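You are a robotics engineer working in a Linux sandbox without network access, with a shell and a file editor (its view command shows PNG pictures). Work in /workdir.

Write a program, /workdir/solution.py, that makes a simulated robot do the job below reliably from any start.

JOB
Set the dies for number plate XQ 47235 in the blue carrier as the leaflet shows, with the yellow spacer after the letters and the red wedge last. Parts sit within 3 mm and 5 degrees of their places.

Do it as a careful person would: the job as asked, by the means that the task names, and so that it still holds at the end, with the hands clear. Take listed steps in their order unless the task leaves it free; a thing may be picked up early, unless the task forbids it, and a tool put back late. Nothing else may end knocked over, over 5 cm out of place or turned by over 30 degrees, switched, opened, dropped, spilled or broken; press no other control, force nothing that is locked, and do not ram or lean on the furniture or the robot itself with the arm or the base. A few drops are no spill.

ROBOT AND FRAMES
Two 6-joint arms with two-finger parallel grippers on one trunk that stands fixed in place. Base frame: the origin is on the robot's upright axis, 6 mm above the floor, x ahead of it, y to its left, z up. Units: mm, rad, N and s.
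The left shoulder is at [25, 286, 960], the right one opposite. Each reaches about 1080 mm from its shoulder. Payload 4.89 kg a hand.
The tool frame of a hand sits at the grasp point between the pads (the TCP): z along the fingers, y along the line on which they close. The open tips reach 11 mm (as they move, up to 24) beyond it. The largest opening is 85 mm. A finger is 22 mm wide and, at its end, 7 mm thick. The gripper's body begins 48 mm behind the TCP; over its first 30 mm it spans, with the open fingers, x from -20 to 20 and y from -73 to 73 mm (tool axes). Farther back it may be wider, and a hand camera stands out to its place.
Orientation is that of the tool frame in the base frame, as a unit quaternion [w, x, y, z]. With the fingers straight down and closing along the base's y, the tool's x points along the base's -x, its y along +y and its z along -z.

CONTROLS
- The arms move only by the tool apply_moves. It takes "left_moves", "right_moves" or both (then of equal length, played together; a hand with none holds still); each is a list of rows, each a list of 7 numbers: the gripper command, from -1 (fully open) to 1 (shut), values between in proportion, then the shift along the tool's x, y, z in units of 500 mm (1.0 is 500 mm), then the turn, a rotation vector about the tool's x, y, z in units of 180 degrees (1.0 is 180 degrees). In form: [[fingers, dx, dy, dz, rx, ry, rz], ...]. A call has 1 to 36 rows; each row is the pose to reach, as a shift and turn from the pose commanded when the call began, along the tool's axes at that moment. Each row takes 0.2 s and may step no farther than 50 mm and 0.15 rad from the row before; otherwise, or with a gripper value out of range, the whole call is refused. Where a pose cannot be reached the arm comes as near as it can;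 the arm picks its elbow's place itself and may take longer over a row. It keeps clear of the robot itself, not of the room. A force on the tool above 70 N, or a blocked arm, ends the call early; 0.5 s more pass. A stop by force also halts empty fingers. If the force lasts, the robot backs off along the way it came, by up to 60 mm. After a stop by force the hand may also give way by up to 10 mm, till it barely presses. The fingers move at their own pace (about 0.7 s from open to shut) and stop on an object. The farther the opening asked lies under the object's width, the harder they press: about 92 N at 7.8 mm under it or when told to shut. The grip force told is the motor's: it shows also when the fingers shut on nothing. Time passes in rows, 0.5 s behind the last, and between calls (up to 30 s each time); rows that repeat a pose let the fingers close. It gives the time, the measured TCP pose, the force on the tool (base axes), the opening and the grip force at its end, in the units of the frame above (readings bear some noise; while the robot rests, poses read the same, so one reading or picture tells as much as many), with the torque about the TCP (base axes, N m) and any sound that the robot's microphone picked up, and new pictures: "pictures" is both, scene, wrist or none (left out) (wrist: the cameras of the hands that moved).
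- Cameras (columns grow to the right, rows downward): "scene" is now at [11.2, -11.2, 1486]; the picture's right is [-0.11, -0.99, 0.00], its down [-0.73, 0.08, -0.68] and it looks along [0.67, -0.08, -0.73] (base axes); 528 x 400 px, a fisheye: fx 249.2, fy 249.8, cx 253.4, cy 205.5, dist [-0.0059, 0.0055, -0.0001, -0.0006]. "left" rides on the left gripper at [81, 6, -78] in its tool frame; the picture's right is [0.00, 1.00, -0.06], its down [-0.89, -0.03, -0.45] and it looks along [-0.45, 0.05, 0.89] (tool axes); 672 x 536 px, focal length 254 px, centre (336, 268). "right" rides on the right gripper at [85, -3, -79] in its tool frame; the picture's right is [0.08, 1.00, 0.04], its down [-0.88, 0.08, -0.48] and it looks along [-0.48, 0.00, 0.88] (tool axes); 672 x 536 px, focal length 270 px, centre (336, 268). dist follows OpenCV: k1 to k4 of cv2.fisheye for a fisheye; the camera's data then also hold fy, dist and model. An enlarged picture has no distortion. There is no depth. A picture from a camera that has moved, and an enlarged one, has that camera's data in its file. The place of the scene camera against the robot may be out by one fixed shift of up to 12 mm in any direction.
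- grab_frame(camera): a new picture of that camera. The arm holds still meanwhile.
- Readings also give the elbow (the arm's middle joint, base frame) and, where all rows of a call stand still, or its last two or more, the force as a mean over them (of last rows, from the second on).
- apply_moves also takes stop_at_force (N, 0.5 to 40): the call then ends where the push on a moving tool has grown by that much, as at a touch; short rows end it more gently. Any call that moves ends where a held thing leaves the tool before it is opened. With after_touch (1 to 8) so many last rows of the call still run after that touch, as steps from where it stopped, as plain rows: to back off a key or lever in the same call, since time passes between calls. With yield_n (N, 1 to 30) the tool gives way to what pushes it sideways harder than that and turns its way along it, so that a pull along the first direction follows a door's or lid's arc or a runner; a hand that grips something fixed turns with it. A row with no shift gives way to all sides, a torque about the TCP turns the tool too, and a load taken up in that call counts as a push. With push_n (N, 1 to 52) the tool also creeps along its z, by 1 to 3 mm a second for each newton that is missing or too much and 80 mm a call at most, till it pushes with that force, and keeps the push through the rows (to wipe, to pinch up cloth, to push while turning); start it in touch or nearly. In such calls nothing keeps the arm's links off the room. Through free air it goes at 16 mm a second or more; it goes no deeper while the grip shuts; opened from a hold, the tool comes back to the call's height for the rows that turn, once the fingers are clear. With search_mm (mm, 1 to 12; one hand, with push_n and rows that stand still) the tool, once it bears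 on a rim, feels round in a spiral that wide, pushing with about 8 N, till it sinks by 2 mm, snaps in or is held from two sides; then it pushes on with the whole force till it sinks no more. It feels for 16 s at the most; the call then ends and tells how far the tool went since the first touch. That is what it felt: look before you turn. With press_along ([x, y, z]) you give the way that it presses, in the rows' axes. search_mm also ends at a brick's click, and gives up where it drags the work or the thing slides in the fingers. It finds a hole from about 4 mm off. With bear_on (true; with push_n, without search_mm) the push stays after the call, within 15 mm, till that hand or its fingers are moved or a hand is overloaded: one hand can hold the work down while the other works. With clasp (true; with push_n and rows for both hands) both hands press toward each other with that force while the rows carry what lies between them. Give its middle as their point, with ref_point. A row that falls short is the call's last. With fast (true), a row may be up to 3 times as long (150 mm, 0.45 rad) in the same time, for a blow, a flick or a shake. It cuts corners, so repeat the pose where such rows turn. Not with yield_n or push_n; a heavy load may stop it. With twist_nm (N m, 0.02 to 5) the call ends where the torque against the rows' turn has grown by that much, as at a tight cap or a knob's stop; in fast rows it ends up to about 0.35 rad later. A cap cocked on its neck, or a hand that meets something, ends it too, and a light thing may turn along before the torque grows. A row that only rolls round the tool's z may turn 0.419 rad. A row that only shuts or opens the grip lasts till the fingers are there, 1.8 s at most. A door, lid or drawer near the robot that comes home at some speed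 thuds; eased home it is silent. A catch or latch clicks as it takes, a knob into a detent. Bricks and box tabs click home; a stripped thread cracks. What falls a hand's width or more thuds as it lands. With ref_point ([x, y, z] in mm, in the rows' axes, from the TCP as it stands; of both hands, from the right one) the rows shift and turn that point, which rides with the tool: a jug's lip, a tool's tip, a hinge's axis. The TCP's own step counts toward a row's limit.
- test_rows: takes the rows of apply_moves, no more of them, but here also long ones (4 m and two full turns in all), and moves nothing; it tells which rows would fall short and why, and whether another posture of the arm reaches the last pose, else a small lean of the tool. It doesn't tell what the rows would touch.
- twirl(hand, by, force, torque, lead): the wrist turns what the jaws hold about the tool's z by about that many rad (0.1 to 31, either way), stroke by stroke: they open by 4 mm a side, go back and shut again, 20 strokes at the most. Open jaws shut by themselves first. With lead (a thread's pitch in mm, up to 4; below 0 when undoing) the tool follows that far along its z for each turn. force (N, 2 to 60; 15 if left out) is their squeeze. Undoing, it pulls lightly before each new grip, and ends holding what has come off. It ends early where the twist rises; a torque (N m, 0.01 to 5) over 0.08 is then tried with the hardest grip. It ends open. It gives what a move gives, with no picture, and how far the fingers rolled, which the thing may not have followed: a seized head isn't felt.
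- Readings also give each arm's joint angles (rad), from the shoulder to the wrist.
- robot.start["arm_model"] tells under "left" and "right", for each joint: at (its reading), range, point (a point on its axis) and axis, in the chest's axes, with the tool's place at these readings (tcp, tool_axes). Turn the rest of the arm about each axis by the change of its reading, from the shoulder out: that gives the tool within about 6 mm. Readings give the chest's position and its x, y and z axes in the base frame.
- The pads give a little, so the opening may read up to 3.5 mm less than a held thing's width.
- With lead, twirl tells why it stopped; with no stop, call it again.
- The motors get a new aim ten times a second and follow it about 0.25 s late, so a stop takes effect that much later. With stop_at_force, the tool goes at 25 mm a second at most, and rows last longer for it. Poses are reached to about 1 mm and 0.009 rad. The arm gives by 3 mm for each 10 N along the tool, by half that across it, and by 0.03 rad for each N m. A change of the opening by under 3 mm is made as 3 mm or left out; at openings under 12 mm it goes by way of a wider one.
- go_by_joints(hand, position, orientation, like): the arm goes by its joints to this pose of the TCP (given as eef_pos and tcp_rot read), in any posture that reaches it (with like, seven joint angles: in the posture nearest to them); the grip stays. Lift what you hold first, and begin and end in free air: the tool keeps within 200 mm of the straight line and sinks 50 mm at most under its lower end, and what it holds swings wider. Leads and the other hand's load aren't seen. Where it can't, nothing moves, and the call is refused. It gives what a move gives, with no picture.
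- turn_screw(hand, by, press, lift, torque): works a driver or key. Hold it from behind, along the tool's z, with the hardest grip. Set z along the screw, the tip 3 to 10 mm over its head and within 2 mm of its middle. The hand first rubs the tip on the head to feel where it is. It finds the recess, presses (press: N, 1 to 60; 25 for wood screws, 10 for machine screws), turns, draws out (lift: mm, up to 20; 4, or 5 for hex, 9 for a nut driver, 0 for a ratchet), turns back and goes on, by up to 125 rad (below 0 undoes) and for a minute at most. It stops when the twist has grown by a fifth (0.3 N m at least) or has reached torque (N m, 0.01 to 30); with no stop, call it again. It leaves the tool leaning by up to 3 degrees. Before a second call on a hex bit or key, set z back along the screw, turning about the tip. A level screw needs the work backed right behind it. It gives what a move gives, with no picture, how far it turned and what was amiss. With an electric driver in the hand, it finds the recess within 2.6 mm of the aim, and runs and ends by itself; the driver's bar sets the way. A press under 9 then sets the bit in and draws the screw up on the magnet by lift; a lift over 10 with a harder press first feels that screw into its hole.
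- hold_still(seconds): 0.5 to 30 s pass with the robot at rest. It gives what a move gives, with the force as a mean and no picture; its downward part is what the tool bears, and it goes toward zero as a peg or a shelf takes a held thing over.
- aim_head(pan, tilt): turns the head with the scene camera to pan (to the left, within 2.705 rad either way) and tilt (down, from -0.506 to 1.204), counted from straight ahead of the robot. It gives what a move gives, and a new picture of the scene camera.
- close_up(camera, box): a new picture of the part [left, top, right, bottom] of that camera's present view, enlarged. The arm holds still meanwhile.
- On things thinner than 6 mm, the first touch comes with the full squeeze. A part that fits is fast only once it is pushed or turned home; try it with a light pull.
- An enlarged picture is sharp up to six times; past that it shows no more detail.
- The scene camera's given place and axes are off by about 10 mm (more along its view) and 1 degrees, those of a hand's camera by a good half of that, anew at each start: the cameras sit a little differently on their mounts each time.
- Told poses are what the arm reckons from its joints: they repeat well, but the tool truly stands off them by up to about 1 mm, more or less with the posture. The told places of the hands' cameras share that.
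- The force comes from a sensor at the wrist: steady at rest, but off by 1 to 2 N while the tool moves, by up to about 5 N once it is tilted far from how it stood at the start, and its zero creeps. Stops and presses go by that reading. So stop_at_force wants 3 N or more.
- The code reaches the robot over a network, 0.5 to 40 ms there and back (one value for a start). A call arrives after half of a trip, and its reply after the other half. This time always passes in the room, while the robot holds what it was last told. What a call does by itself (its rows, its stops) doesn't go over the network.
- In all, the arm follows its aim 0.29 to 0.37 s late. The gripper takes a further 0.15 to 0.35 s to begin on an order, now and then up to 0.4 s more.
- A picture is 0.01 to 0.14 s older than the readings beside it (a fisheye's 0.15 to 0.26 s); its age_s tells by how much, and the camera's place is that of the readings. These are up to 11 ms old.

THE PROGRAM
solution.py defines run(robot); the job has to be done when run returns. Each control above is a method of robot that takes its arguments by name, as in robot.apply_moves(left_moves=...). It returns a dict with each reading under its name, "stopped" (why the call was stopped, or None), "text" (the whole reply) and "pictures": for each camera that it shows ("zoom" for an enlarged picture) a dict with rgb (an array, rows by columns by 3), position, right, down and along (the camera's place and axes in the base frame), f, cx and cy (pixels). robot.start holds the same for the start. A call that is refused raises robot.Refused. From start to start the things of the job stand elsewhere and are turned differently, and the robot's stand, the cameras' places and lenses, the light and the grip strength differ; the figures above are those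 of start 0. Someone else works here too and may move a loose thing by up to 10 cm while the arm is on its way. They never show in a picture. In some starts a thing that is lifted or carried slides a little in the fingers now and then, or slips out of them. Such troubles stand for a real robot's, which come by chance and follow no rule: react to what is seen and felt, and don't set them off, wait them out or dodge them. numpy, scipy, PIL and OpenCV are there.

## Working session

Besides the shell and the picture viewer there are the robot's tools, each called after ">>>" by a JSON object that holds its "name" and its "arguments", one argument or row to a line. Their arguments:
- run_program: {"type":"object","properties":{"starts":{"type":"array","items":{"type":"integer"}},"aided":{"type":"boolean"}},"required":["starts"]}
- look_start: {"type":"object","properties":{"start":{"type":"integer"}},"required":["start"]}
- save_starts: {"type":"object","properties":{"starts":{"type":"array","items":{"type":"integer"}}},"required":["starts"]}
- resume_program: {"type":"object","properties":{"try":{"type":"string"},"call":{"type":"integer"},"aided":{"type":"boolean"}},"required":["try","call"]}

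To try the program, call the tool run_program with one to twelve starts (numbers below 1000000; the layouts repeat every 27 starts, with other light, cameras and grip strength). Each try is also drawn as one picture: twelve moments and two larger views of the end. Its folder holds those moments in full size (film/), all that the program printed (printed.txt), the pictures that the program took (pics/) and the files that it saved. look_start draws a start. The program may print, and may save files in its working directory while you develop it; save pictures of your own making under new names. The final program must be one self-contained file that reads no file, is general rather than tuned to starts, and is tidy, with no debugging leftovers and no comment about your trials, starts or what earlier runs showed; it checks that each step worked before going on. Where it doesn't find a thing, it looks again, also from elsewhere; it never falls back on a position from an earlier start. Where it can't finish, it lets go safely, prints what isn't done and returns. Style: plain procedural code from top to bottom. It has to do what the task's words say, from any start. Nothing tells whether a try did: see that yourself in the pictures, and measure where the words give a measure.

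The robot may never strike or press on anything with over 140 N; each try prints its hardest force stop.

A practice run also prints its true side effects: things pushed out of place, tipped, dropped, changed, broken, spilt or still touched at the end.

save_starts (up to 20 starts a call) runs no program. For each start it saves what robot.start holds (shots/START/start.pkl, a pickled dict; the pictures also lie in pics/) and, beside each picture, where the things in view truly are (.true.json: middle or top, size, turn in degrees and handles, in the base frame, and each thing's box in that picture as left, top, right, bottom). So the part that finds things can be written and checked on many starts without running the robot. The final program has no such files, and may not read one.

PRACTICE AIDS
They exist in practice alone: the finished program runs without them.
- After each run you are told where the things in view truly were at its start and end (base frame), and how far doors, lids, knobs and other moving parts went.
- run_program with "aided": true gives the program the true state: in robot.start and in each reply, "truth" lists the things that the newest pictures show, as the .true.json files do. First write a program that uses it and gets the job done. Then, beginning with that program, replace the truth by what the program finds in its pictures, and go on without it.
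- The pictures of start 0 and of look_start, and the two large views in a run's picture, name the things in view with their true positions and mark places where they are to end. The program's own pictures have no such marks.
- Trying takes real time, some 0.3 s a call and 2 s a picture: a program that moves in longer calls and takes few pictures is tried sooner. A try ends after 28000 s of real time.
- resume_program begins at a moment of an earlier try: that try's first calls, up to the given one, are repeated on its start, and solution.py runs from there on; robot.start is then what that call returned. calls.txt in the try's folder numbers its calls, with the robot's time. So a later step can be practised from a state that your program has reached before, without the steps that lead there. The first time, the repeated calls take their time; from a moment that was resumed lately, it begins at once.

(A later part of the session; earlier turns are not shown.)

```bash
cd /workdir; cat dev/p2.py; cat dev/t1.py; cat dev/signs.txt
```

```text
# ---------------------------------------------------------------- pictures

def camera_pose(picture):
    pose = frame(picture["position"])
    pose[:3, :3] = Rotation.from_matrix(np.column_stack([picture[k] for k in ("right", "down", "along")])).as_matrix()
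    return pose


def make_view(picture, hand, bias):
    told = camera_pose(picture)
    return {"hand": hand, "told": told, "pose": told @ frame(bias[:3], bias[3:]), "f": picture["f"],
            "centre": np.array([picture["cx"], picture["cy"]]), "rgb": np.asarray(picture["rgb"], np.float32)}


def project(view, points):
    seen = local(view["pose"], points)
    return seen[..., :2] / np.maximum(seen[..., 2:], 1) * view["f"] + view["centre"]


def in_picture(view, pixels):
    return ((pixels > 1) & (pixels < np.array(view["rgb"].shape[1::-1]) - 2)).all(-1)


def flatten(view, plane, half, grain):
    """The picture redrawn on a plane at grain mm a pixel (x to the right, y downward), and where it is valid."""
    x, y = np.meshgrid(*[np.arange(-round(h / grain), round(h / grain) + 1) * grain for h in half])
    pixels = project(view, placed(plane, np.dstack([x, y, 0 * x]))).astype(np.float32)
    shrink = grain * view["f"] / local(view["pose"], plane[:3, 3])[2]
    smooth = cv2.GaussianBlur(view["rgb"], (0, 0), max(0.4 * shrink, 0.3))
    return cv2.remap(smooth, pixels, None, cv2.INTER_LINEAR, borderMode=cv2.BORDER_REPLICATE), in_picture(view, pixels)


def flat_point(plane, image, pixel, grain):
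    """Where a pixel (column, row) of a flattened picture lies."""
    return placed(plane, [*((np.array(pixel) - (np.array(image.shape[1::-1]) - 1) / 2) * grain), 0])


def drawn(polygons, shape, grain, yaw=0.0, shift=(0, 0)):
    """Polygons (mm) filled with 1 on a ground of 0, laid out like a flattened picture."""
    fine = np.zeros((shape[0] * 4, shape[1] * 4), np.uint8)
    turn, middle = level((0, 0, 0), yaw)[:2, :2], (np.array(fine.shape[::-1]) - 1) / 2
    cv2.fillPoly(fine, [np.int32(np.round(((p @ turn.T + shift) / grain * 4 + middle) * 16)) for p in polygons], 255,
                 shift=4)
    return cv2.resize(fine, shape[1::-1], interpolation=cv2.INTER_AREA).astype(np.float32) / 255


def redness(rgb):
    red, green, blue = np.moveaxis(rgb, -1, 0)
    return np.clip((red - green - 1.5 * np.maximum(green - blue, 0)) / (red + 30), 0, 0.35)


def correlation(first, second):
    first, second = first - first.mean(), second - second.mean()
    return (first * second).sum() / np.sqrt((first ** 2).sum() * (second ** 2).sum() + 1e-9)


# ---------------------------------------------------------------- fitting a shape to a picture

def edges(name, eye):
    """A thing's edges as the eye sees them: points, normals, and +1 or -1 where it gets lighter or darker."""
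    if name == "carrier":
        points, normals = along(rectangle(RIM), 2.5)
        return points, normals, -np.ones(len(points))
    if name == "wedge":
        body = rectangle((WIDTH / 2, LENGTH / 2))
        points, normals = map(np.vstack, zip(along(body, 1), along(rectangle(HANDLE), 1.5, HANDLE[2])))
        return points, normals, np.zeros(len(points))
    points, normals = map(np.vstack, zip(*[along(loop, 1.2) for loop in outlines(name)]))
    if name != "spacer":
        points[((eye - points) * normals).sum(1) < 0, 2] = RELIEF
    face, outward = along(rectangle(FACE), 1.5)
    return np.vstack([points, face]), np.vstack([normals, outward]), np.r_[np.ones(len(points)), -np.ones(len(face))]


def trace(view, name, pose, size, span, boxes=()):
    """Look for each visible edge point within span mm of where the pose puts it."""
    eye = view["pose"][:3, 3]
    points, normals, polarity = edges(name, local(pose, eye) / size)
    world, outward = placed(pose, points * size), normals @ pose[:3, :3].T
    pixels = project(view, world)
    tangent = project(view, world + np.cross(outward, pose[:3, 2])) - pixels
    across = tangent[:, ::-1] * (1, -1) / (np.linalg.norm(tangent, axis=1, keepdims=True) + 1e-9)
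    across *= np.sign(((project(view, world + outward) - pixels) * across).sum(1, keepdims=True))
    zoom = view["f"] / np.maximum(local(view["pose"], world)[:, 2], 1)
    steps = np.linspace(-span, span, 41)
    rays = pixels[:, None] + (steps * zoom[:, None])[..., None] * across[:, None]
    own = part_boxes(name, pose, size) if name == "wedge" else []
    visible = in_picture(view, rays).all(1) & ~hidden(world, eye, [*boxes, *own])
    blur = max(1.5, 0.6 / np.median(zoom) / (steps[1] - steps[0]))
    channels = {"carrier": [0], "wedge": [0, 1, 2]}.get(name, [1])
    slopes = np.array([gaussian_filter1d(map_coordinates(view["rgb"][..., c], (rays[..., 1], rays[..., 0]), order=1),
                                         blur, axis=1, order=1) for c in channels]) * blur * 2.5
    contrast = np.linalg.norm(slopes, axis=0) if name == "wedge" else slopes[0] * polarity[:, None]
    peak = contrast[:, 1:-1].argmax(1) + 1
    before, best, after = (contrast[np.arange(len(peak)), peak + k] for k in (-1, 0, 1))
    found = visible & (best > 12) & (best >= np.maximum(before, after))
    where = steps[peak] + (steps[1] - steps[0]) * 0.5 * (before - after) / np.minimum(before - 2 * best + after, -1e-6)
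    return {"points": points[found], "pixels": (pixels + (where * zoom)[:, None] * across)[found],
            "across": (across / zoom[:, None])[found], "visible": visible.sum()}


def misfit(view, match, pose, size):
    """How far (mm) each traced edge point lies from where the pose puts it."""
    return ((project(view, placed(pose, match["points"] * size)) - match["pixels"]) * match["across"]).sum(1)


def fit(view, name, guess, size, slack, boxes=(), spans=(3, 1.5, 0.9)):
    """The pose near the guess that suits the picture best, and the share of the visible edges that bear it out."""
    change, slack, pose = np.zeros(6), np.array(slack), guess

    def changed(values):
        return guess @ frame(values[:3] * slack[:3], values[3:] * slack[3:])

    for span in spans:
        match = trace(view, name, pose, size, span, boxes)
        if len(match["points"]) < 25:
            return guess, 0.0
        change = least_squares(lambda values: np.r_[misfit(view, match, changed(values), size), 0.15 * values],
                               change, loss="cauchy", f_scale=span / 5, max_nfev=12).x
        pose = changed(change)
    return pose, (np.abs(misfit(view, match, pose, size)) < 0.4).sum() / match["visible"]


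def likeness(view, name, pose, size):
    """The correlation of the picture with what the part would look like at this pose."""
    eye = local(pose, view["pose"][:3, 3])
    if name == "wedge":
        flat, valid = flatten(view, pose, (45, 55), 0.7)
        shape = np.zeros(valid.shape, np.float32)
        for solid in part_boxes(name, np.eye(4), size):
            points = corners(solid)
            shadow = eye[:2] + (points[:, :2] - eye[:2]) * eye[2] / (eye[2] - points[:, 2:])
            shape = np.maximum(shape, drawn([cv2.convexHull(np.float32(shadow))[:, 0]], valid.shape, 0.7))
        valid &= cv2.dilate(shape, np.ones((15, 15))) > 0
        return correlation(redness(flat)[valid], shape[valid]) if valid.sum() > 3000 else 0.0
    flat, valid = flatten(view, pose, np.multiply(FACE, size) - 1, 0.5)
    heights = [0] if name == "spacer" else [0, RELIEF * size / 2, RELIEF * size]
    marks = [loop * size for loop in outlines(name)]
    dark = np.max([drawn(marks, valid.shape, 0.5, shift=-eye[:2] / eye[2] * h) for h in heights], axis=0)
    seen, dark = (cv2.GaussianBlur(image, (0, 0), 1.2) for image in (flat[..., 1], dark))
    return correlation(seen[valid], -dark[valid]) if valid.mean() > 0.8 else 0.0


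def best_fit(view, name, guesses, size, slack, boxes=()):
    """Fit a part from each guess until one is beyond doubt. Gives the best pose and its merit (1 at the most)."""
    best = (guesses[0], 0.0)
    for guess in guesses:
        pose, share = fit(view, name, guess, size, slack, boxes)
        merit = min(likeness(view, name, pose, size), share + 0.3)
        best = max(best, (pose, merit), key=lambda result: result[1])
        if merit > 0.9 and share > 0.75:
            break
    return best


# ---------------------------------------------------------------- finding things in a picture

def spot_carrier(view, plane, half, yaws, scales):
    """Search a level plane for the white rim. Gives the pose at which a rim of size 1 would look like that."""
    grain = 2.0
    flat, valid = flatten(view, plane, half, grain)
    ridges = np.minimum(cv2.morphologyEx(flat[..., 0], cv2.MORPH_TOPHAT, np.ones((9, 9))), 70) * valid
    best = (-np.inf,)
    for yaw, scale in product(yaws, scales):
        reach = np.abs(rectangle(RIM) @ level((0, 0, 0), yaw)[:2, :2].T).max(0) * scale + 12
        shape = tuple(2 * np.int32(reach[::-1] / grain) + 1)
        ring = drawn([rectangle(RIM) * scale, rectangle(POCKET) * scale], shape, grain, yaw)
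        pattern = cv2.GaussianBlur(ring, (0, 0), 0.7) - cv2.GaussianBlur(ring, (0, 0), 3.5)
        _, score, _, corner = cv2.minMaxLoc(cv2.matchTemplate(ridges, pattern / ring.sum(), cv2.TM_CCORR))
        if score > best[0]:
            best = (score, np.add(corner, np.array(shape[::-1]) // 2), yaw, scale)
    _, pixel, yaw, scale = best
    eye = view["pose"][:3, 3]
    return level(eye + (flat_point(plane, flat, pixel, grain) - eye) / scale, yaw_of(plane) + yaw)


def spot_signs(view, plane, half, size):
    """Search a level plane for dies and the spacer. Gives, for each spot, its likeliest names and poses."""
    grain, shape = 1.3, (49, 49)
    flat, valid = flatten(view, plane, np.add(half, 32), grain)
    grey = cv2.GaussianBlur(flat[..., 1], (0, 0), 0.7) - 128
    names, yaws = [*SIGNS, "spacer"], np.radians(np.arange(0, 360, 10))
    marks = [[loop * size for loop in outlines(name)] for name in names]
    scores = np.zeros((2 * len(names), *(np.subtract(grey.shape, 48))), np.float32)
    turns = np.zeros_like(scores)
    for yaw in yaws:
        face = drawn([rectangle(FACE) * size * 0.96], shape, grain, yaw)
        total, squares = (cv2.matchTemplate(image, face, cv2.TM_CCORR) for image in (grey, grey ** 2))
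        spread = np.sqrt(np.maximum(squares - total ** 2 / face.sum(), 0) + 30 * face.sum())
        for index, loops in enumerate(marks):
            light = -cv2.GaussianBlur(drawn(loops, shape, grain, yaw), (0, 0), 0.9)
            light -= (light * face).sum() / face.sum()
            score = cv2.matchTemplate(grey, light * face / np.sqrt((light ** 2 * face).sum()), cv2.TM_CCORR) / spread
            layer = 2 * index + int(yaw >= np.pi)
            turns[layer][score > scores[layer]] = yaw
            scores[layer] = np.maximum(scores[layer], score)
    top, spots = scores.max(0) * valid[24:-24, 24:-24], []
    while top.max() > 0.55 and len(spots) < 20:
        row, column = np.unravel_index(top.argmax(), top.shape)
        cv2.circle(top, (int(column), int(row)), int(26 / grain), 0, -1)
        corner = np.maximum((row - 3, column - 3), 0)
        near = scores[:, corner[0]:row + 4, corner[1]:column + 4]
        spots.append([])
        for layer in np.argsort(-near.max((1, 2)))[:3]:
            at = corner + np.unravel_index(near[layer].argmax(), near[layer].shape)
            pose = level(flat_point(plane, top, at[::-1], grain), yaw_of(plane) + turns[layer][tuple(at)])
            spots[-1].append((names[layer // 2], [pose]))
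    return spots


def spot_wedge(view, plane, half, size):
    """Search a level plane for red patches of the wedge's size. Gives them as spot_signs does."""
    flat, valid = flatten(view, plane, np.add(half, 40), 1.0)
    red = redness(flat) * valid
    _, _, stats, middles = cv2.connectedComponentsWithStats(np.uint8(red > 0.2))
    spots = []
    for area, middle in zip(stats[1:, cv2.CC_STAT_AREA], middles[1:]):
        if 1000 < area < 6000:
            poses = [level(flat_point(plane, flat, middle, 1.0), yaw) for yaw in np.radians(np.arange(0, 180, 10))]
            spots.append([("wedge", sorted(poses, key=lambda pose: -likeness(view, "wedge", pose, size))[:4])])
    return spots


def find_parts(view, plane, half, size):
    """The parts that lie face up near a level plane, as (name, pose, merit)."""
    found = []
    for spot in spot_signs(view, plane, half, size) + spot_wedge(view, plane, half, size):
        fits = [(name, *best_fit(view, name, guesses, size, (5, 5, 10, 0.004, 0.004, 0.1))) for name, guesses in spot]
        found.append(max(fits, key=lambda result: result[2]))
    return [result for result in found if result[2] > 0.5]


import sys,pickle,time;sys.path.insert(0,'dev')
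from sol import *
import sol
D=pickle.load(open('runs/005_start0/D.pkl','rb'))
x=np.load('dev/x0.npy'); poses=pickle.load(open('dev/poses0.pkl','rb'))
def bias(c):
    d=(x[6:12] if c['hand']=='left' else x[12:18]).copy(); d[3:]/=200; return d
names={'X':'letter x die','Q':'letter q die','4':'figure four die','7':'figure seven die','2':'figure two die','3':'figure three die','5':'figure five die','K':'letter k die','1':'figure one die','8':'figure eight die','spacer':'seal spacer','wedge':'locking wedge'}
np.set_printoptions(suppress=True,precision=2)
for g,n in names.items():
    for c,y in zip([c for c in D if c['name']==n],poses[n]):
        v=make_view(c,c['hand'],bias(c)); G=level(y[:3],y[3]); t=time.time()
        p,sh=fit(v,g,G@frame((1.5,-1.5,1),(0,0,0.04)),1,LOOSE); o=offset(G,p)
        print(g,o[0],np.degrees(o[1]),'z %.2f'%p[2,3],'share %.2f like %.2f'%(sh,likeness(v,g,p,1)),'%.2fs'%(time.time()-t), 'flip %.2f'%fit(v,g,p@level((0,0,0),np.pi),1,LOOSE)[1])
for c in [c for c in D if c['name']=='carrier_full'][:3]:
    v=make_view(c,c['hand'],bias(c));t=time.time()
    for r in find_parts(v,level((800,50,757),0),(170,380),1): print(r[0],r[1][:3,3],np.degrees(yaw_of(r[1])).round(1),round(r[2],2))
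    print(time.time()-t)
# Outlines of the raised signs, as x,y corners in tenths of a mm; "|" begins a hole.
SIGNS = {
    "X": "-120,230 -31,10 -121,-229 -68,-229 -6,-53 67,-230 120,-230 25,7 115,230 63,230 1,64 -66,230",
    "Q": "-56,225 -95,198 -117,146 -118,-50 -108,-99 -82,-136 -43,-154 11,-158 53,-206 87,-231 97,-189 56,-151 "
         "97,-122 118,-67 119,122 113,166 96,198 62,222 7,232 | 17,191 37,184 51,170 60,143 60,-60 54,-89 "
         "37,-110 -2,-119 -39,-108 -60,-76 -60,135 -56,162 -41,181 -14,191",
    "4": "-2,229 -122,-44 -122,-106 13,-107 14,-231 70,-231 70,-107 122,-107 122,-56 70,-55 70,229 | 12,157 "
         "14,-55 -64,-55",
    "7": "-104,232 -105,186 37,186 -59,-229 7,-229 105,202 104,232",
    "2": "59,221 7,230 -48,222 -85,200 -110,159 -118,83 -54,83 -51,130 -41,157 -25,177 1,184 28,178 46,165 "
         "56,139 57,97 40,47 -122,-188 -121,-229 -111,-230 109,-231 109,-181 -48,-180 -28,-152 97,24 116,65 "
         "121,115 114,163 93,199",
    "3": "35,228 -32,228 -75,212 -106,183 -119,143 -121,101 -60,101 -49,157 -29,179 4,184 39,175 55,150 59,111 "
         "51,71 28,49 -16,42 -16,22 -16,-10 35,-24 56,-63 58,-125 42,-170 18,-184 -32,-181 -53,-151 -59,-102 "
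         "-121,-102 -118,-147 -102,-188 -67,-217 -14,-230 47,-224 85,-203 108,-172 121,-129 121,-79 112,-39 "
         "93,-10 57,17 90,35 115,68 122,106 117,154 102,188 78,211",
    "5": "-111,230 -110,-13 -57,-13 -37,13 -11,25 26,23 51,-1 59,-62 55,-137 46,-164 28,-181 -6,-186 -33,-178 "
         "-51,-150 -59,-97 -61,-100 -123,-100 -113,-172 -88,-205 -59,-223 -13,-232 47,-226 89,-198 115,-148 "
         "124,-64 116,-2 94,39 56,64 -2,68 -57,48 -53,150 -52,173 103,173 104,230",
    "K": "-123,231 -123,-230 -60,-230 -59,-67 -28,-11 61,-230 120,-230 15,27 106,231 49,231 -59,9 -60,231",
    "1": "79,230 31,231 -9,202 -81,179 -80,135 11,151 11,-230 79,-230",
    "8": "-19,230 -67,215 -95,188 -109,160 -116,124 -113,80 -95,43 -63,13 -97,-17 -111,-41 -121,-73 -121,-127 "
         "-105,-179 -75,-212 -32,-228 27,-229 74,-212 102,-182 116,-149 121,-108 118,-64 102,-24 64,12 110,68 "
         "115,129 101,177 78,208 41,226 | -5,-14 28,-21 47,-40 57,-67 60,-106 53,-151 37,-175 13,-183 -17,-182 "
         "-35,-176 -51,-159 -59,-131 -61,-86 -52,-46 -37,-25 | -3,186 25,181 43,163 52,126 46,71 30,47 8,39 "
         "-9,41 -35,51 -49,75 -54,121 -45,162 -29,181",
}
```

```bash
cd /workdir; cat solution.py; ls runs runs/*; ls shots/0 shots/0/pics; cat shots/0/pics/000_scene.true.json | head -80; cat dev/lib0.py
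```

```text
import numpy as np, cv2, pickle
from scipy.spatial.transform import Rotation as Rot
def Rq(q): return Rot.from_quat([q[1],q[2],q[3],q[0]]).as_matrix()
def Rz(a): return Rot.from_rotvec([0,0,a]).as_matrix()
def Ry(a): return Rot.from_rotvec([0,a,0]).as_matrix()
def Rx(a): return Rot.from_rotvec([a,0,0]).as_matrix()
DOWN=np.diag([-1.,1,-1])
def tool(yaw,tilt=0): return Rz(yaw)@Ry(-tilt)@DOWN   # tilt>0: fingers point away from the camera side
S={}
def pose(h): return np.array(S['r'][h+'_eef_pos'],float),Rq(S['r'][h+'_tcp_rot'])
def go(h,p,R,g=-1,step=45,**kw):
    p0,R0=pose(h)
    d=R0.T@(np.array(p,float)-p0); w=Rot.from_matrix(R0.T@R).as_rotvec()
    n=int(max(1,np.ceil(np.linalg.norm(d)/step),np.ceil(np.linalg.norm(w)/0.14)))
    rows=[[g,*(d*k/n/500),*(w*k/n/np.pi)] for k in range(1,n+1)]
    if 'stop_at_force' not in kw: rows+= [rows[-1]]
    r=S['robot'].apply_moves(**{h+'_moves':[[float(x) for x in q] for q in rows]},**kw); S['r']=r
    p1,R1=pose(h)
    print('go',h,np.round(p,1),'err',np.round(p1-p,1),np.round(np.degrees(Rot.from_matrix(R1@R.T).as_rotvec()),2),'stop',r['stopped'],'F',r[h+'_force'],'w',r[h+'_gripper_width'],r[h+'_finger_force'],'t',r['time'])
    return r
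def proj(c,P):
    d=np.asarray(P,float)-c['position']
    return np.stack([c['cx']+c['f']*(d@c['right'])/(d@c['along']),c['cy']+c['f']*(d@c['down'])/(d@c['along'])],-1)
def zoom(h,P,half_mm,c=None):
    c=c or S['robot'].grab_frame(camera=h)['pictures'][h]
    u,v=proj(c,P); s=max(half_mm*c['f']/((np.array(P)-c['position'])@c['along']),44)
    b=[u-s*1.254,v-s,u+s*1.254,v+s]
    b=[int(max(0,b[0])),int(max(0,b[1])),int(min(672,b[2])),int(min(536,b[3]))]
    r=S['robot'].close_up(camera=h,box=b)
    return r['pictures']['zoom']
def run(robot):
    S['robot']=robot;S['r']=robot.start
    h='left'
    C=list(pose(h))
    def mv(p,R,rep=1,step=45,**kw):
        p0,R0=C
        d=R0.T@(np.array(p,float)-p0); w=Rot.from_matrix(R0.T@R).as_rotvec()
        n=int(max(1,np.ceil(np.linalg.norm(d)/step),np.ceil(np.linalg.norm(w)/0.14)))
        rows=[[-0.3,*(d*k/n/500),*(w*k/n/np.pi)] for k in range(1,n+1)]
        rows+=[rows[-1]]*rep
        r=robot.apply_moves(left_moves=[[float(x) for x in q] for q in rows],**kw);S['r']=r
        C[:]=np.array(p,float),R
        p1,R1=pose(h)
        print(np.round(p,1),rep,'err',np.round(p1-p,1),np.round(np.degrees(Rot.from_matrix(R1@R.T).as_rotvec()),2),r['left_joint angles'],r['time'])
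    R=tool(-1.5,0)
    mv([780,50,900],R);mv([780,50,900],R);mv([780,50,900],R)
    for k in range(8): mv([780+0.3*k,50,900],R)
    for k in range(8): mv([782,50,900-3*k],R,rep=0)
    for k in range(4): mv([782,50,900-3*k],R,rep=4)
    for k in range(4): mv([782,50,900-20*(k%2)],R,rep=0,step=2,stop_at_force=10)
    for k in range(6): mv([780,50,900],tool(-1.5+0.002*k,0))
    rng=np.random.default_rng(0)
    for k in range(10): mv(np.array([750,150,900])+rng.uniform(-70,70,3),tool(rng.uniform(-1.5,1.5),rng.uniform(-.2,.2)))
    print(robot.hold_still(seconds=1)['left_eef_pos'])
runs:
002_start0
003_start3
004_start0
005_start0
006_start0
007_start0

runs/002_start0:
calls.txt
film
film.png
pics
printed.txt
solution.py

runs/003_start3:
pics

runs/004_start0:
calls.txt
film
film.png
pics
printed.txt
solution.py

runs/005_start0:
D.pkl
calls.txt
film
film.png
pics
printed.txt
solution.py

runs/006_start0:
D.pkl
calls.txt
film
film.png
pics
printed.txt
solution.py

runs/007_start0:
calls.txt
film
film.png
pics
printed.txt
solution.py
shots/0:
pics
start.pkl

shots/0/pics:
000_left.json
000_left.png
000_left.true.json
000_right.json
000_right.png
000_right.true.json
000_scene.json
000_scene.png
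000_scene.true.json
{"time_s": 0.0, "things": [{"name": "letter x die", "centre": [713.0, -174.0, 750.0], "size": [31.0, 53.0, 21.0], "yaw": -95.0, "tilt": 0, "foot_top_z": [739.0, 760.0], "box": [268, 199, 278, 211]}, {"name": "letter q die", "centre": [864.0, 136.0, 750.0], "size": [31.0, 53.0, 21.0], "yaw": 142.0, "tilt": 0, "foot_top_z": [739.0, 760.0], "box": [191, 182, 204, 192]}, {"name": "seal spacer", "centre": [916.0, -150.0, 748.0], "size": [31.0, 53.0, 18.0], "yaw": 158.0, "tilt": 0, "foot_top_z": [739.0, 757.0], "box": [253, 169, 265, 179]}, {"name": "figure four die", "centre": [846.0, 378.0, 750.0], "size": [31.0, 53.0, 21.0], "yaw": -141.0, "tilt": 0, "foot_top_z": [739.0, 760.0], "box": [139, 190, 153, 202]}, {"name": "figure seven die", "centre": [743.0, 382.0, 750.0], "size": [31.0, 53.0, 21.0], "yaw": 44.0, "tilt": 0, "foot_top_z": [739.0, 760.0], "box": [135, 207, 148, 219]}, {"name": "figure two die", "centre": [722.0, -382.0, 745.0], "size": [31.0, 53.0, 21.0], "yaw": -68.0, "tilt": 0, "foot_top_z": [734.0, 755.0], "box": [313, 194, 325, 206]}, {"name": "figure three die", "centre": [900.0, -250.0, 750.0], "size": [31.0, 53.0, 21.0], "yaw": 111.0, "tilt": 0, "foot_top_z": [739.0, 760.0], "box": [275, 169, 287, 180]}, {"name": "figure five die", "centre": [881.0, 33.0, 750.0], "size": [31.0, 53.0, 21.0], "yaw": -114.0, "tilt": 0, "foot_top_z": [739.0, 760.0], "box": [215, 177, 225, 188]}, {"name": "locking wedge", "centre": [871.0, -371.0, 751.0], "size": [31.0, 53.0, 34.0], "yaw": -131.0, "tilt": 0, "foot_top_z": [734.0, 768.0], "box": [301, 171, 313, 183]}, {"name": "letter k die", "centre": [695.0, 283.0, 750.0], "size": [31.0, 53.0, 21.0], "yaw": -83.0, "tilt": 0, "foot_top_z": [739.0, 760.0], "box": [157, 212, 166, 226]}, {"name": "die carrier",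 "centre": [764.0, 70.0, 749.0], "size": [309.0, 98.0, 20.0], "yaw": -83.0, "tilt": 0, "foot_top_z": [739.0, 759.0], "box": [176, 188, 251, 218]}, {"name": "figure one die", "centre": [777.0, 293.0, 750.0], "size": [31.0, 53.0, 21.0], "yaw": -83.0, "tilt": 0, "foot_top_z": [739.0, 760.0], "box": [157, 199, 166, 211]}, {"name": "die pan", "centre": [793.0, 73.0, 741.0], "size": [821.0, 332.0, 13.0], "yaw": -83.0, "tilt": 0, "foot_top_z": [734.0, 747.0], "box": [118, 162, 315, 249]}]}import numpy as np, cv2, pickle
from scipy.spatial.transform import Rotation as Rot
def Rq(q): return Rot.from_quat([q[1],q[2],q[3],q[0]]).as_matrix()
def Rz(a): return Rot.from_rotvec([0,0,a]).as_matrix()
def Ry(a): return Rot.from_rotvec([0,a,0]).as_matrix()
def Rx(a): return Rot.from_rotvec([a,0,0]).as_matrix()
DOWN=np.diag([-1.,1,-1])
def tool(yaw,tilt=0): return Rz(yaw)@Ry(-tilt)@DOWN   # tilt>0: fingers point away from the camera side
S={}
def pose(h): return np.array(S['r'][h+'_eef_pos'],float),Rq(S['r'][h+'_tcp_rot'])
def go(h,p,R,g=-1,step=45,**kw):
    p0,R0=pose(h)
    d=R0.T@(np.array(p,float)-p0); w=Rot.from_matrix(R0.T@R).as_rotvec()
    n=int(max(1,np.ceil(np.linalg.norm(d)/step),np.ceil(np.linalg.norm(w)/0.14)))
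    rows=[[g,*(d*k/n/500),*(w*k/n/np.pi)] for k in range(1,n+1)]
    if 'stop_at_force' not in kw: rows+= [rows[-1]]
    r=S['robot'].apply_moves(**{h+'_moves':[[float(x) for x in q] for q in rows]},**kw); S['r']=r
    p1,R1=pose(h)
    print('go',h,np.round(p,1),'err',np.round(p1-p,1),np.round(np.degrees(Rot.from_matrix(R1@R.T).as_rotvec()),2),'stop',r['stopped'],'F',r[h+'_force'],'w',r[h+'_gripper_width'],r[h+'_finger_force'],'t',r['time'])
    return r
def proj(c,P):
    d=np.asarray(P,float)-c['position']
    return np.stack([c['cx']+c['f']*(d@c['right'])/(d@c['along']),c['cy']+c['f']*(d@c['down'])/(d@c['along'])],-1)
def zoom(h,P,half_mm,c=None):
    c=c or S['robot'].grab_frame(camera=h)['pictures'][h]
    u,v=proj(c,P); s=max(half_mm*c['f']/((np.array(P)-c['position'])@c['along']),44)
    b=[u-s*1.254,v-s,u+s*1.254,v+s]
    b=[int(max(0,b[0])),int(max(0,b[1])),int(min(672,b[2])),int(min(536,b[3]))]
    r=S['robot'].close_up(camera=h,box=b)
    return r['pictures']['zoom']
```

View /workdir/start0/pics/000_scene.png

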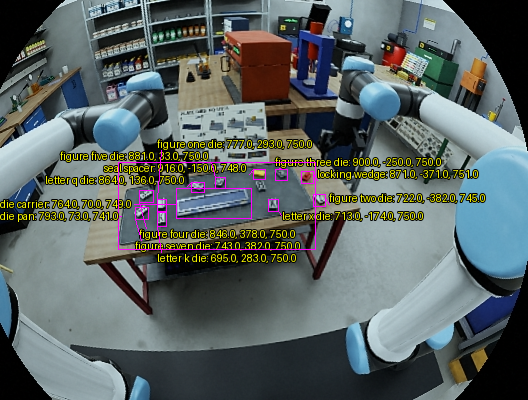

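View /workdir/start0/pics/000_left.png

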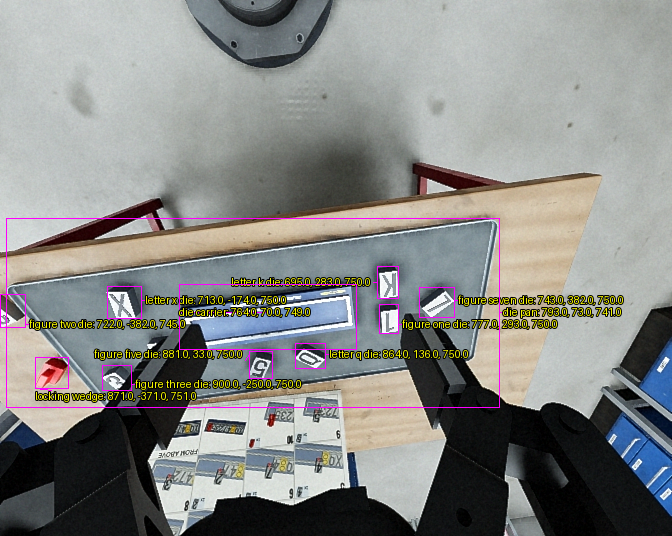

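```bash
cd /workdir; ls runs/006_start0/pics | grep png | tr '\n' ' '; cat runs/006_start0/printed.txt | cut -c1-220 | head -60; cat dev/mont.py; python3 -c "
import pickle
for r in ('005','006'):
    D=pickle.load(open('runs/%s_start0/D.pkl'%r,'rb'))
    print([(i,c['hand'],c['name']) for i,c in enumerate(D)])
"
```

```text
000_left.png 000_right.png 000_scene.png 001_right.png 002_zoom.png 003_zoom.png 004_zoom.png 008_right.png 009_zoom.png 013_right.png 014_zoom.png 020_right.png 026_right.png 027_zoom.png go right [ 900 -110  880] err [-1.   0.3 -0.7] [0.01 0.16 0.03] stop None F [3.0, 1.8, 2.1] w 85.2 0.2 t 2.9
go right [ 800 -250  880] err [ 0.4 -0.6  0.7] [ 0.23 -0.34 -0.11] stop None F [0.1, 1.4, 0.5] w 85.2 0.0 t 5.0
go right [ 818.2 -325.1  831. ] err [ 0.   0.4 -0.5] [-0.13  0.3   0.24] stop None F [1.8, 2.7, 0.2] w 85.2 0.1 t 7.1
go right [ 818.2 -325.1  791. ] err [-0.3  0.1 -0.2] [-0.11 -0.22 -0.33] stop None F [2.4, 3.0, 1.1] w 85.2 0.0 t 8.2
go right [ 818.2 -325.1  831. ] err [ 0.5 -0.2  0.2] [-0.13  0.3   0.24] stop None F [2.5, 2.4, -0.6] w 85.2 0.0 t 9.4
go right [ 825.1 -423.8  831. ] err [-0.4 -0.2 -0.2] [ 0.02 -0.24 -0.25] stop None F [0.1, 1.1, 1.0] w 85.2 0.0 t 12.7
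go right [ 825.1 -423.8  791. ] err [-0.1 -0.2  0.1] [-0.01 -0.02  0.13] stop None F [-0.4, 0.1, 1.4] w 85.2 0.0 t 13.8
go right [ 825.1 -423.8  831. ] err [-0.2 -0.2  0. ] [-0.01 -0.02  0.13] stop None F [0.4, 0.6, 0.0] w 85.2 0.0 t 14.9
go right [ 713. -174.  860.] err [1.2 1.  0.9] [0.11 0.23 0.  ] stop None F [0.3, 0.4, -0.7] w 66.5 0.0 t 17.3
go right [ 713. -174.  800.] err [-0.1 -1.1  0. ] [ 0.25  0.07 -0.19] stop None F [-1.0, 1.2, -0.7] w 66.5 0.0 t 20.6
[-0.8, 1.2, -0.5]
go right [ 713.  -174.   768.8] err [0.7 0.4 0.1] [-0.26 -0.39 -0.11] stop None F [-0.7, 0.6, 0.4] w 66.5 0.1 t 22.7
go right [ 713.  -174.   768.8] err [-0.6  0.3  0.5] [0.01 0.16 0.22] stop None F [-0.4, 1.6, 0.2] w 52.8 89.6 t 24.8
go right [ 713.  -174.   768.8] err [0.1 0.  0.4] [0.01 0.16 0.22] stop None F [0.6, 1.3, 0.8] w 52.8 89.3 t 25.9
go right [ 713. -174.  800.] err [ 0.  -0.2 -0.7] [ 0.01  0.16 -0.27] stop None F [-0.1, 1.1, -1.6] w 52.8 89.3 t 27.0
time: 28.0
left_eef_pos: [538.3, 156.9, 1060.7]
left_tcp_rot: [0.0, 0.0, 1.0, 0.0]
left_force: [0.2, -0.4, 1.3]
left_mean force: [0.15, -0.51, 1.29]
left_moment: [0.06, 0.04, 0.0]
left_gripper_width: 85.2
left_finger_force: 0.0
left_joint angles: [0.255, 0.106, 0.0, 1.67, 1.777, 1.571, 0.255]
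left_elbow: [102.0, 402.1, 1382.9]
right_eef_pos: [713.0, -174.1, 799.2]
right_tcp_rot: [-0.001, 0.739, 0.674, -0.001]
right_force: [-0.2, 1.2, -1.6]
right_mean force: [-0.14, 1.14, -1.59]
right_moment: [-0.16, -0.04, 0.0]
right_gripper_width: 52.8
right_finger_force: 89.7
right_joint angles: [0.168, 0.709, 0.0, 1.525, 2.232, 1.571, 1.831]
right_elbow: [331.1, -367.2, 1283.1]
chest position: [0.0, -0.0, 960.2]
chest axes: [[1.0, 0.0, 0.0], [0.0, 1.0, 0.0], [0.0, 0.0, 1.0]]
head pan, tilt: [-0.115, 0.824]
go right [ 713. -174.  760.] err [0.3 0.1 9.3] [-0.08  0.08 -0.19] stop stopped in row 13 (right hand): the force on the tool changed by as much as was asked; the commanded pose now lies on the row's line, as far along a
go right [ 713.3 -173.9  769.3] err [-0.1  0.   0. ] [-0.1  -0.4   0.22] stop None F [-0.1, 1.2, -0.5] w 66.5 0.0 t 33.0
go right [ 713.2 -173.9  769.3] err [ 0.  -0.1  0. ] [ 0.41  0.06 -0.27] stop None F [0.2, 1.0, -0.1] w 66.5 0.3 t 34.1
go right [ 713. -174.  830.] err [ 0.   0.1 -0.4] [-0.08  0.08  0.22] stop None F [-0.3, 0.5, -0.7] w 66.5 0.0 t 35.5
go right [764.  70. 830.] err [-0.2  0.2 -0.8] [-0.25  0.07 -0.03] stop None F [-0.5, 1.0, -0.4] w 0.0 53.4 t 37.6
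go right [764.   70.  778.5] err [ 0.6 -0.1  1.1] [ 0.11 -0.4  -0.03] stop None F [0.2, 1.2, 0.1] w 0.0 53.2 t 38.9
go right [750.1  68.3 778.5] err [-0.2  0.   0. ] [ 0.31  0.18 -0.03] stop None F [0.5, 0.9, -0.3] w 0.0 53.1 t 40.0
go right [749.1  68.2 778.5] err [-0.2  0.3 -0.1] [-0.26  0.23 -0.03] stop None F [0.5, 1.4, -0.4] w 0.0 53.4 t 41.1
go right [748.1  68.1 778.5] err [ 0.8  0.4 -0.1] [-0.26  0.23 -0.03] stop None F [0.4, 1.2, -0.4] w 0.0 52.8 t 42.2
go right [747.1  67.9 778.5] err [-0.9 -0.3 -0.1] [ 0.27 -0.39 -0.03] stop None F [0.5, 0.3, -0.4] w 0.0 53.3 t 43.3
go right [746.1  67.8 778.5] err [ 0.5 -0.   0. ] [-0.16 -0.01 -0.03] stop None F [0.1, 1.0, -0.4] w 0.0 52.5 t 44.4
go right [745.1  67.7 778.5] err [-0.   0.4  0.1] [-0.16 -0.01 -0.03] stop None F [0.8, -0.1, -0.3] w 0.0 53.0 t 45.5
go right [744.1  67.6 778.5] err [-0.4 -0.8 -0.1] [ 0.41 -0.06 -0.03] stop None F [0.5, 1.5, -0.7] w 0.0 52.8 t 46.6
go right [743.2  67.4 778.5] err [ 0.7 -0.5  0.1] [-0.16 -0.01 -0.03] stop None F [0.4, 1.0, -0.6] w 0.0 53.1 t 47.8
go right [742.2  67.3 778.5] err [ 0.5  0.5 -0.1] [-0.07 -0.25 -0.11] stop None F [4.0, 0.4, -0.6] w 0.0 53.4 t 48.9
go right [741.2  67.2 778.5] err [ 1.4  0.5 -0.1] [ 0.02 -0.32  0.22] stop None F [10.3, 4.3, -1.4] w 0.0 52.6 t 50.0
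go right [740.2  67.1 778.5] err [ 2.3  0.5 -0.2] [ 0.33 -0.14 -0.35] stop None F [15.1, 4.5, -3.3] w 0.0 53.4 t 51.1
go right [739.2  67.  778.5] err [ 3.   0.5 -0.1] [ 0.36 -0.63 -0.27] stop None F [24.4, 10.4, -5.8] w 0.0 53.0 t 52.2
go right [738.2  66.8 778.5] err [-3.9 -1.6  0.3] [-0.2   0.64  0.87] stop None F [12.3, 3.6, -3.1] w 0.0 52.9 t 53.3
go right [737.2  66.7 778.5] err [-2.7 -0.6  0.5] [-0.28  0.55 -0.03] stop None F [3.2, 0.2, -0.4] w 0.0 52.6 t 54.4
go right [736.2  66.6 778.5] err [-1.5  0.6 -0.5] [-0.28  0.55 -0.03] stop None F [0.3, 1.1, -0.4] w 0.0 53.0 t 55.5
go right [735.2  66.5 778.5] err [1.  0.  0.4] [ 0.26 -0.23 -0.03] stop None F [0.0, 0.9, -1.0] w 0.0 53.1 t 56.6
go right [764.  70. 830.] err [-0.3 -0.3  0.3] [-0.23 -0.26 -0.03] stop None F [-0.3, 1.4, -1.2] w 0.0 52.9 t 57.9
import sys,numpy as np,cv2
# usage: mont.py out cols scale files...
out,cols,sc=sys.argv[1],int(sys.argv[2]),float(sys.argv[3])
ims=[cv2.imread(f) for f in sys.argv[4:]]
H=max(i.shape[0] for i in ims);W=max(i.shape[1] for i in ims)
t=[]
for f,i in zip(sys.argv[4:],ims):
    c=np.zeros((H,W,3),np.uint8);c[:i.shape[0],:i.shape[1]]=i
    c=cv2.resize(c,None,fx=sc,fy=sc,interpolation=cv2.INTER_AREA if sc<1 else cv2.INTER_CUBIC)
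    cv2.putText(c,f.split('/')[-1][:-4],(3,14),0,0.5,(0,255,255),1);t.append(c)
while len(t)%cols:t.append(t[0]*0)
cv2.imwrite(out,np.vstack([np.hstack(t[k:k+cols]) for k in range(0,len(t),cols)]))
[(0, 'left', 'carrier_full'), (1, 'left', 'carrier'), (2, 'left', 'carrier'), (3, 'left', 'carrier_full'), (4, 'left', 'carrier'), (5, 'left', 'carrier'), (6, 'left', 'carrier_full'), (7, 'left', 'carrier'), (8, 'left', 'carrier'), (9, 'left', 'carrier_full'), (10, 'left', 'carrier'), (11, 'left', 'carrier'), (12, 'left', 'carrier_full'), (13, 'left', 'carrier'), (14, 'left', 'carrier'), (15, 'left', 'carrier_full'), (16, 'left', 'carrier'), (17, 'left', 'carrier'), (18, 'left', 'carrier_full'), (19, 'left', 'carrier'), (20, 'left', 'carrier'), (21, 'left', 'carrier_full'), (22, 'left', 'carrier'), (23, 'left', 'carrier'), (24, 'left', 'carrier_full'), (25, 'left', 'carrier'), (26, 'left', 'carrier'), (27, 'left', 'carrier_full'), (28, 'left', 'carrier'), (29, 'left', 'carrier'), (30, 'left', 'figure five die'), (31, 'left', 'figure five die'), (32, 'left', 'figure five die'), (33, 'left', 'letter q die'), (34, 'left', 'letter q die'), (35, 'left', 'letter q die'), (36, 'left', 'figure one die'), (37, 'left', 'figure one die'), (38, 'left', 'figure one die'), (39, 'left', 'letter k die'), (40, 'left', 'letter k die'), (41, 'left', 'letter k die'), (42, 'left', 'figure seven die'), (43, 'left', 'figure seven die'), (44, 'left', 'figure seven die'), (45, 'left', 'figure four die'), (46, 'left', 'figure four die'), (47, 'left', 'figure four die'), (48, 'right', 'carrier_full'), (49, 'right', 'carrier'), (50, 'right', 'carrier'), (51, 'right', 'carrier_full'), (52, 'right', 'carrier'), (53, 'right', 'carrier'), (54, 'right', 'carrier_full'), (55, 'right', 'carrier'), (56, 'right',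 'carrier'), (57, 'right', 'carrier_full'), (58, 'right', 'carrier'), (59, 'right', 'carrier'), (60, 'right', 'carrier_full'), (61, 'right', 'carrier'), (62, 'right', 'carrier'), (63, 'right', 'carrier_full'), (64, 'right', 'carrier'), (65, 'right', 'carrier'), (66, 'right', 'carrier_full'), (67, 'right', 'carrier'), (68, 'right', 'carrier'), (69, 'right', 'carrier_full'), (70, 'right', 'carrier'), (71, 'right', 'carrier'), (72, 'right', 'carrier_full'), (73, 'right', 'carrier'), (74, 'right', 'carrier'), (75, 'right', 'carrier_full'), (76, 'right', 'carrier'), (77, 'right', 'carrier'), (78, 'right', 'figure eight die'), (79, 'right', 'figure eight die'), (80, 'right', 'figure eight die'), (81, 'right', 'seal spacer'), (82, 'right', 'seal spacer'), (83, 'right', 'seal spacer'), (84, 'right', 'letter x die'), (85, 'right', 'letter x die'), (86, 'right', 'letter x die'), (87, 'right', 'figure three die'), (88, 'right', 'figure three die'), (89, 'right', 'figure three die'), (90, 'right', 'locking wedge'), (91, 'right', 'locking wedge'), (92, 'right', 'locking wedge'), (93, 'right', 'figure two die'), (94, 'right', 'figure two die'), (95, 'right', 'figure two die')]
[(0, 'right', 'locking wedge'), (1, 'right', 'locking wedge')]
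```

View /workdir/runs/006_start0/pics/027_zoom.png

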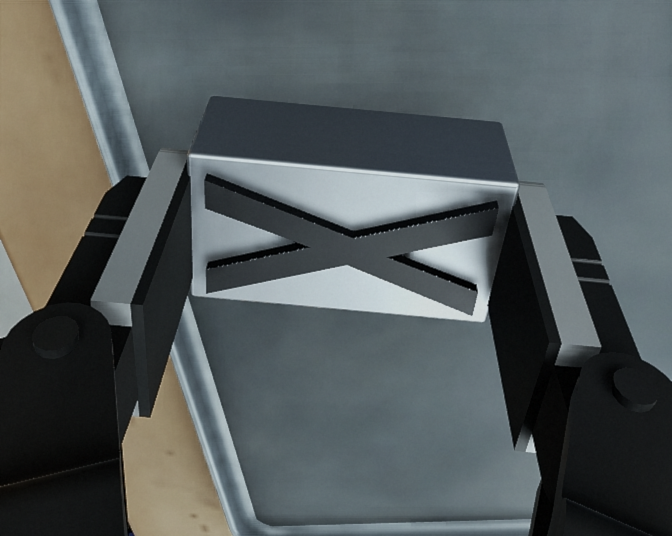

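```bash
cd /workdir; python3 - <<'E'
import pickle,cv2,numpy as np
D=pickle.load(open('runs/005_start0/D.pkl','rb'))
D6=pickle.load(open('runs/006_start0/D.pkl','rb'))
ims=[c['rgb'] for c in D[90:93]+D6]
ims.append(ims[0]*0)
cv2.imwrite('/tmp/w.png',np.vstack([np.hstack(ims[:3]),np.hstack(ims[3:])])[...,::-1])
E
tail -30 runs/006_start0/printed.txt | cut -c1-250; cat runs/006_start0/calls.txt | head -20
```

```text
right_gripper_width: 52.8
right_finger_force: 89.7
right_joint angles: [0.168, 0.709, 0.0, 1.525, 2.232, 1.571, 1.831]
right_elbow: [331.1, -367.2, 1283.1]
chest position: [0.0, -0.0, 960.2]
chest axes: [[1.0, 0.0, 0.0], [0.0, 1.0, 0.0], [0.0, 0.0, 1.0]]
head pan, tilt: [-0.115, 0.824]
go right [ 713. -174.  760.] err [0.3 0.1 9.3] [-0.08  0.08 -0.19] stop stopped in row 13 (right hand): the force on the tool changed by as much as was asked; the commanded pose now lies on the row's line, as far along as the tool got F [0.1, 1.3, 0.
go right [ 713.3 -173.9  769.3] err [-0.1  0.   0. ] [-0.1  -0.4   0.22] stop None F [-0.1, 1.2, -0.5] w 66.5 0.0 t 33.0
go right [ 713.2 -173.9  769.3] err [ 0.  -0.1  0. ] [ 0.41  0.06 -0.27] stop None F [0.2, 1.0, -0.1] w 66.5 0.3 t 34.1
go right [ 713. -174.  830.] err [ 0.   0.1 -0.4] [-0.08  0.08  0.22] stop None F [-0.3, 0.5, -0.7] w 66.5 0.0 t 35.5
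go right [764.  70. 830.] err [-0.2  0.2 -0.8] [-0.25  0.07 -0.03] stop None F [-0.5, 1.0, -0.4] w 0.0 53.4 t 37.6
go right [764.   70.  778.5] err [ 0.6 -0.1  1.1] [ 0.11 -0.4  -0.03] stop None F [0.2, 1.2, 0.1] w 0.0 53.2 t 38.9
go right [750.1  68.3 778.5] err [-0.2  0.   0. ] [ 0.31  0.18 -0.03] stop None F [0.5, 0.9, -0.3] w 0.0 53.1 t 40.0
go right [749.1  68.2 778.5] err [-0.2  0.3 -0.1] [-0.26  0.23 -0.03] stop None F [0.5, 1.4, -0.4] w 0.0 53.4 t 41.1
go right [748.1  68.1 778.5] err [ 0.8  0.4 -0.1] [-0.26  0.23 -0.03] stop None F [0.4, 1.2, -0.4] w 0.0 52.8 t 42.2
go right [747.1  67.9 778.5] err [-0.9 -0.3 -0.1] [ 0.27 -0.39 -0.03] stop None F [0.5, 0.3, -0.4] w 0.0 53.3 t 43.3
go right [746.1  67.8 778.5] err [ 0.5 -0.   0. ] [-0.16 -0.01 -0.03] stop None F [0.1, 1.0, -0.4] w 0.0 52.5 t 44.4
go right [745.1  67.7 778.5] err [-0.   0.4  0.1] [-0.16 -0.01 -0.03] stop None F [0.8, -0.1, -0.3] w 0.0 53.0 t 45.5
go right [744.1  67.6 778.5] err [-0.4 -0.8 -0.1] [ 0.41 -0.06 -0.03] stop None F [0.5, 1.5, -0.7] w 0.0 52.8 t 46.6
go right [743.2  67.4 778.5] err [ 0.7 -0.5  0.1] [-0.16 -0.01 -0.03] stop None F [0.4, 1.0, -0.6] w 0.0 53.1 t 47.8
go right [742.2  67.3 778.5] err [ 0.5  0.5 -0.1] [-0.07 -0.25 -0.11] stop None F [4.0, 0.4, -0.6] w 0.0 53.4 t 48.9
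go right [741.2  67.2 778.5] err [ 1.4  0.5 -0.1] [ 0.02 -0.32  0.22] stop None F [10.3, 4.3, -1.4] w 0.0 52.6 t 50.0
go right [740.2  67.1 778.5] err [ 2.3  0.5 -0.2] [ 0.33 -0.14 -0.35] stop None F [15.1, 4.5, -3.3] w 0.0 53.4 t 51.1
go right [739.2  67.  778.5] err [ 3.   0.5 -0.1] [ 0.36 -0.63 -0.27] stop None F [24.4, 10.4, -5.8] w 0.0 53.0 t 52.2
go right [738.2  66.8 778.5] err [-3.9 -1.6  0.3] [-0.2   0.64  0.87] stop None F [12.3, 3.6, -3.1] w 0.0 52.9 t 53.3
go right [737.2  66.7 778.5] err [-2.7 -0.6  0.5] [-0.28  0.55 -0.03] stop None F [3.2, 0.2, -0.4] w 0.0 52.6 t 54.4
go right [736.2  66.6 778.5] err [-1.5  0.6 -0.5] [-0.28  0.55 -0.03] stop None F [0.3, 1.1, -0.4] w 0.0 53.0 t 55.5
go right [735.2  66.5 778.5] err [1.  0.  0.4] [ 0.26 -0.23 -0.03] stop None F [0.0, 0.9, -1.0] w 0.0 53.1 t 56.6
go right [764.  70. 830.] err [-0.3 -0.3  0.3] [-0.23 -0.26 -0.03] stop None F [-0.3, 1.4, -1.2] w 0.0 52.9 t 57.9
1 2.9 s apply_moves
2 3.0 s close_up
3 3.0 s close_up
4 3.1 s close_up
5 5.0 s apply_moves
6 7.1 s apply_moves
7 8.2 s apply_moves
8 8.2 s close_up
9 9.4 s apply_moves
10 12.7 s apply_moves
11 13.8 s apply_moves
12 13.8 s close_up
13 14.9 s apply_moves
14 17.3 s apply_moves
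15 20.6 s apply_moves
16 21.6 s hold_still
17 22.7 s apply_moves
18 24.8 s apply_moves
19 25.9 s apply_moves
20 27.0 s apply_moves
```

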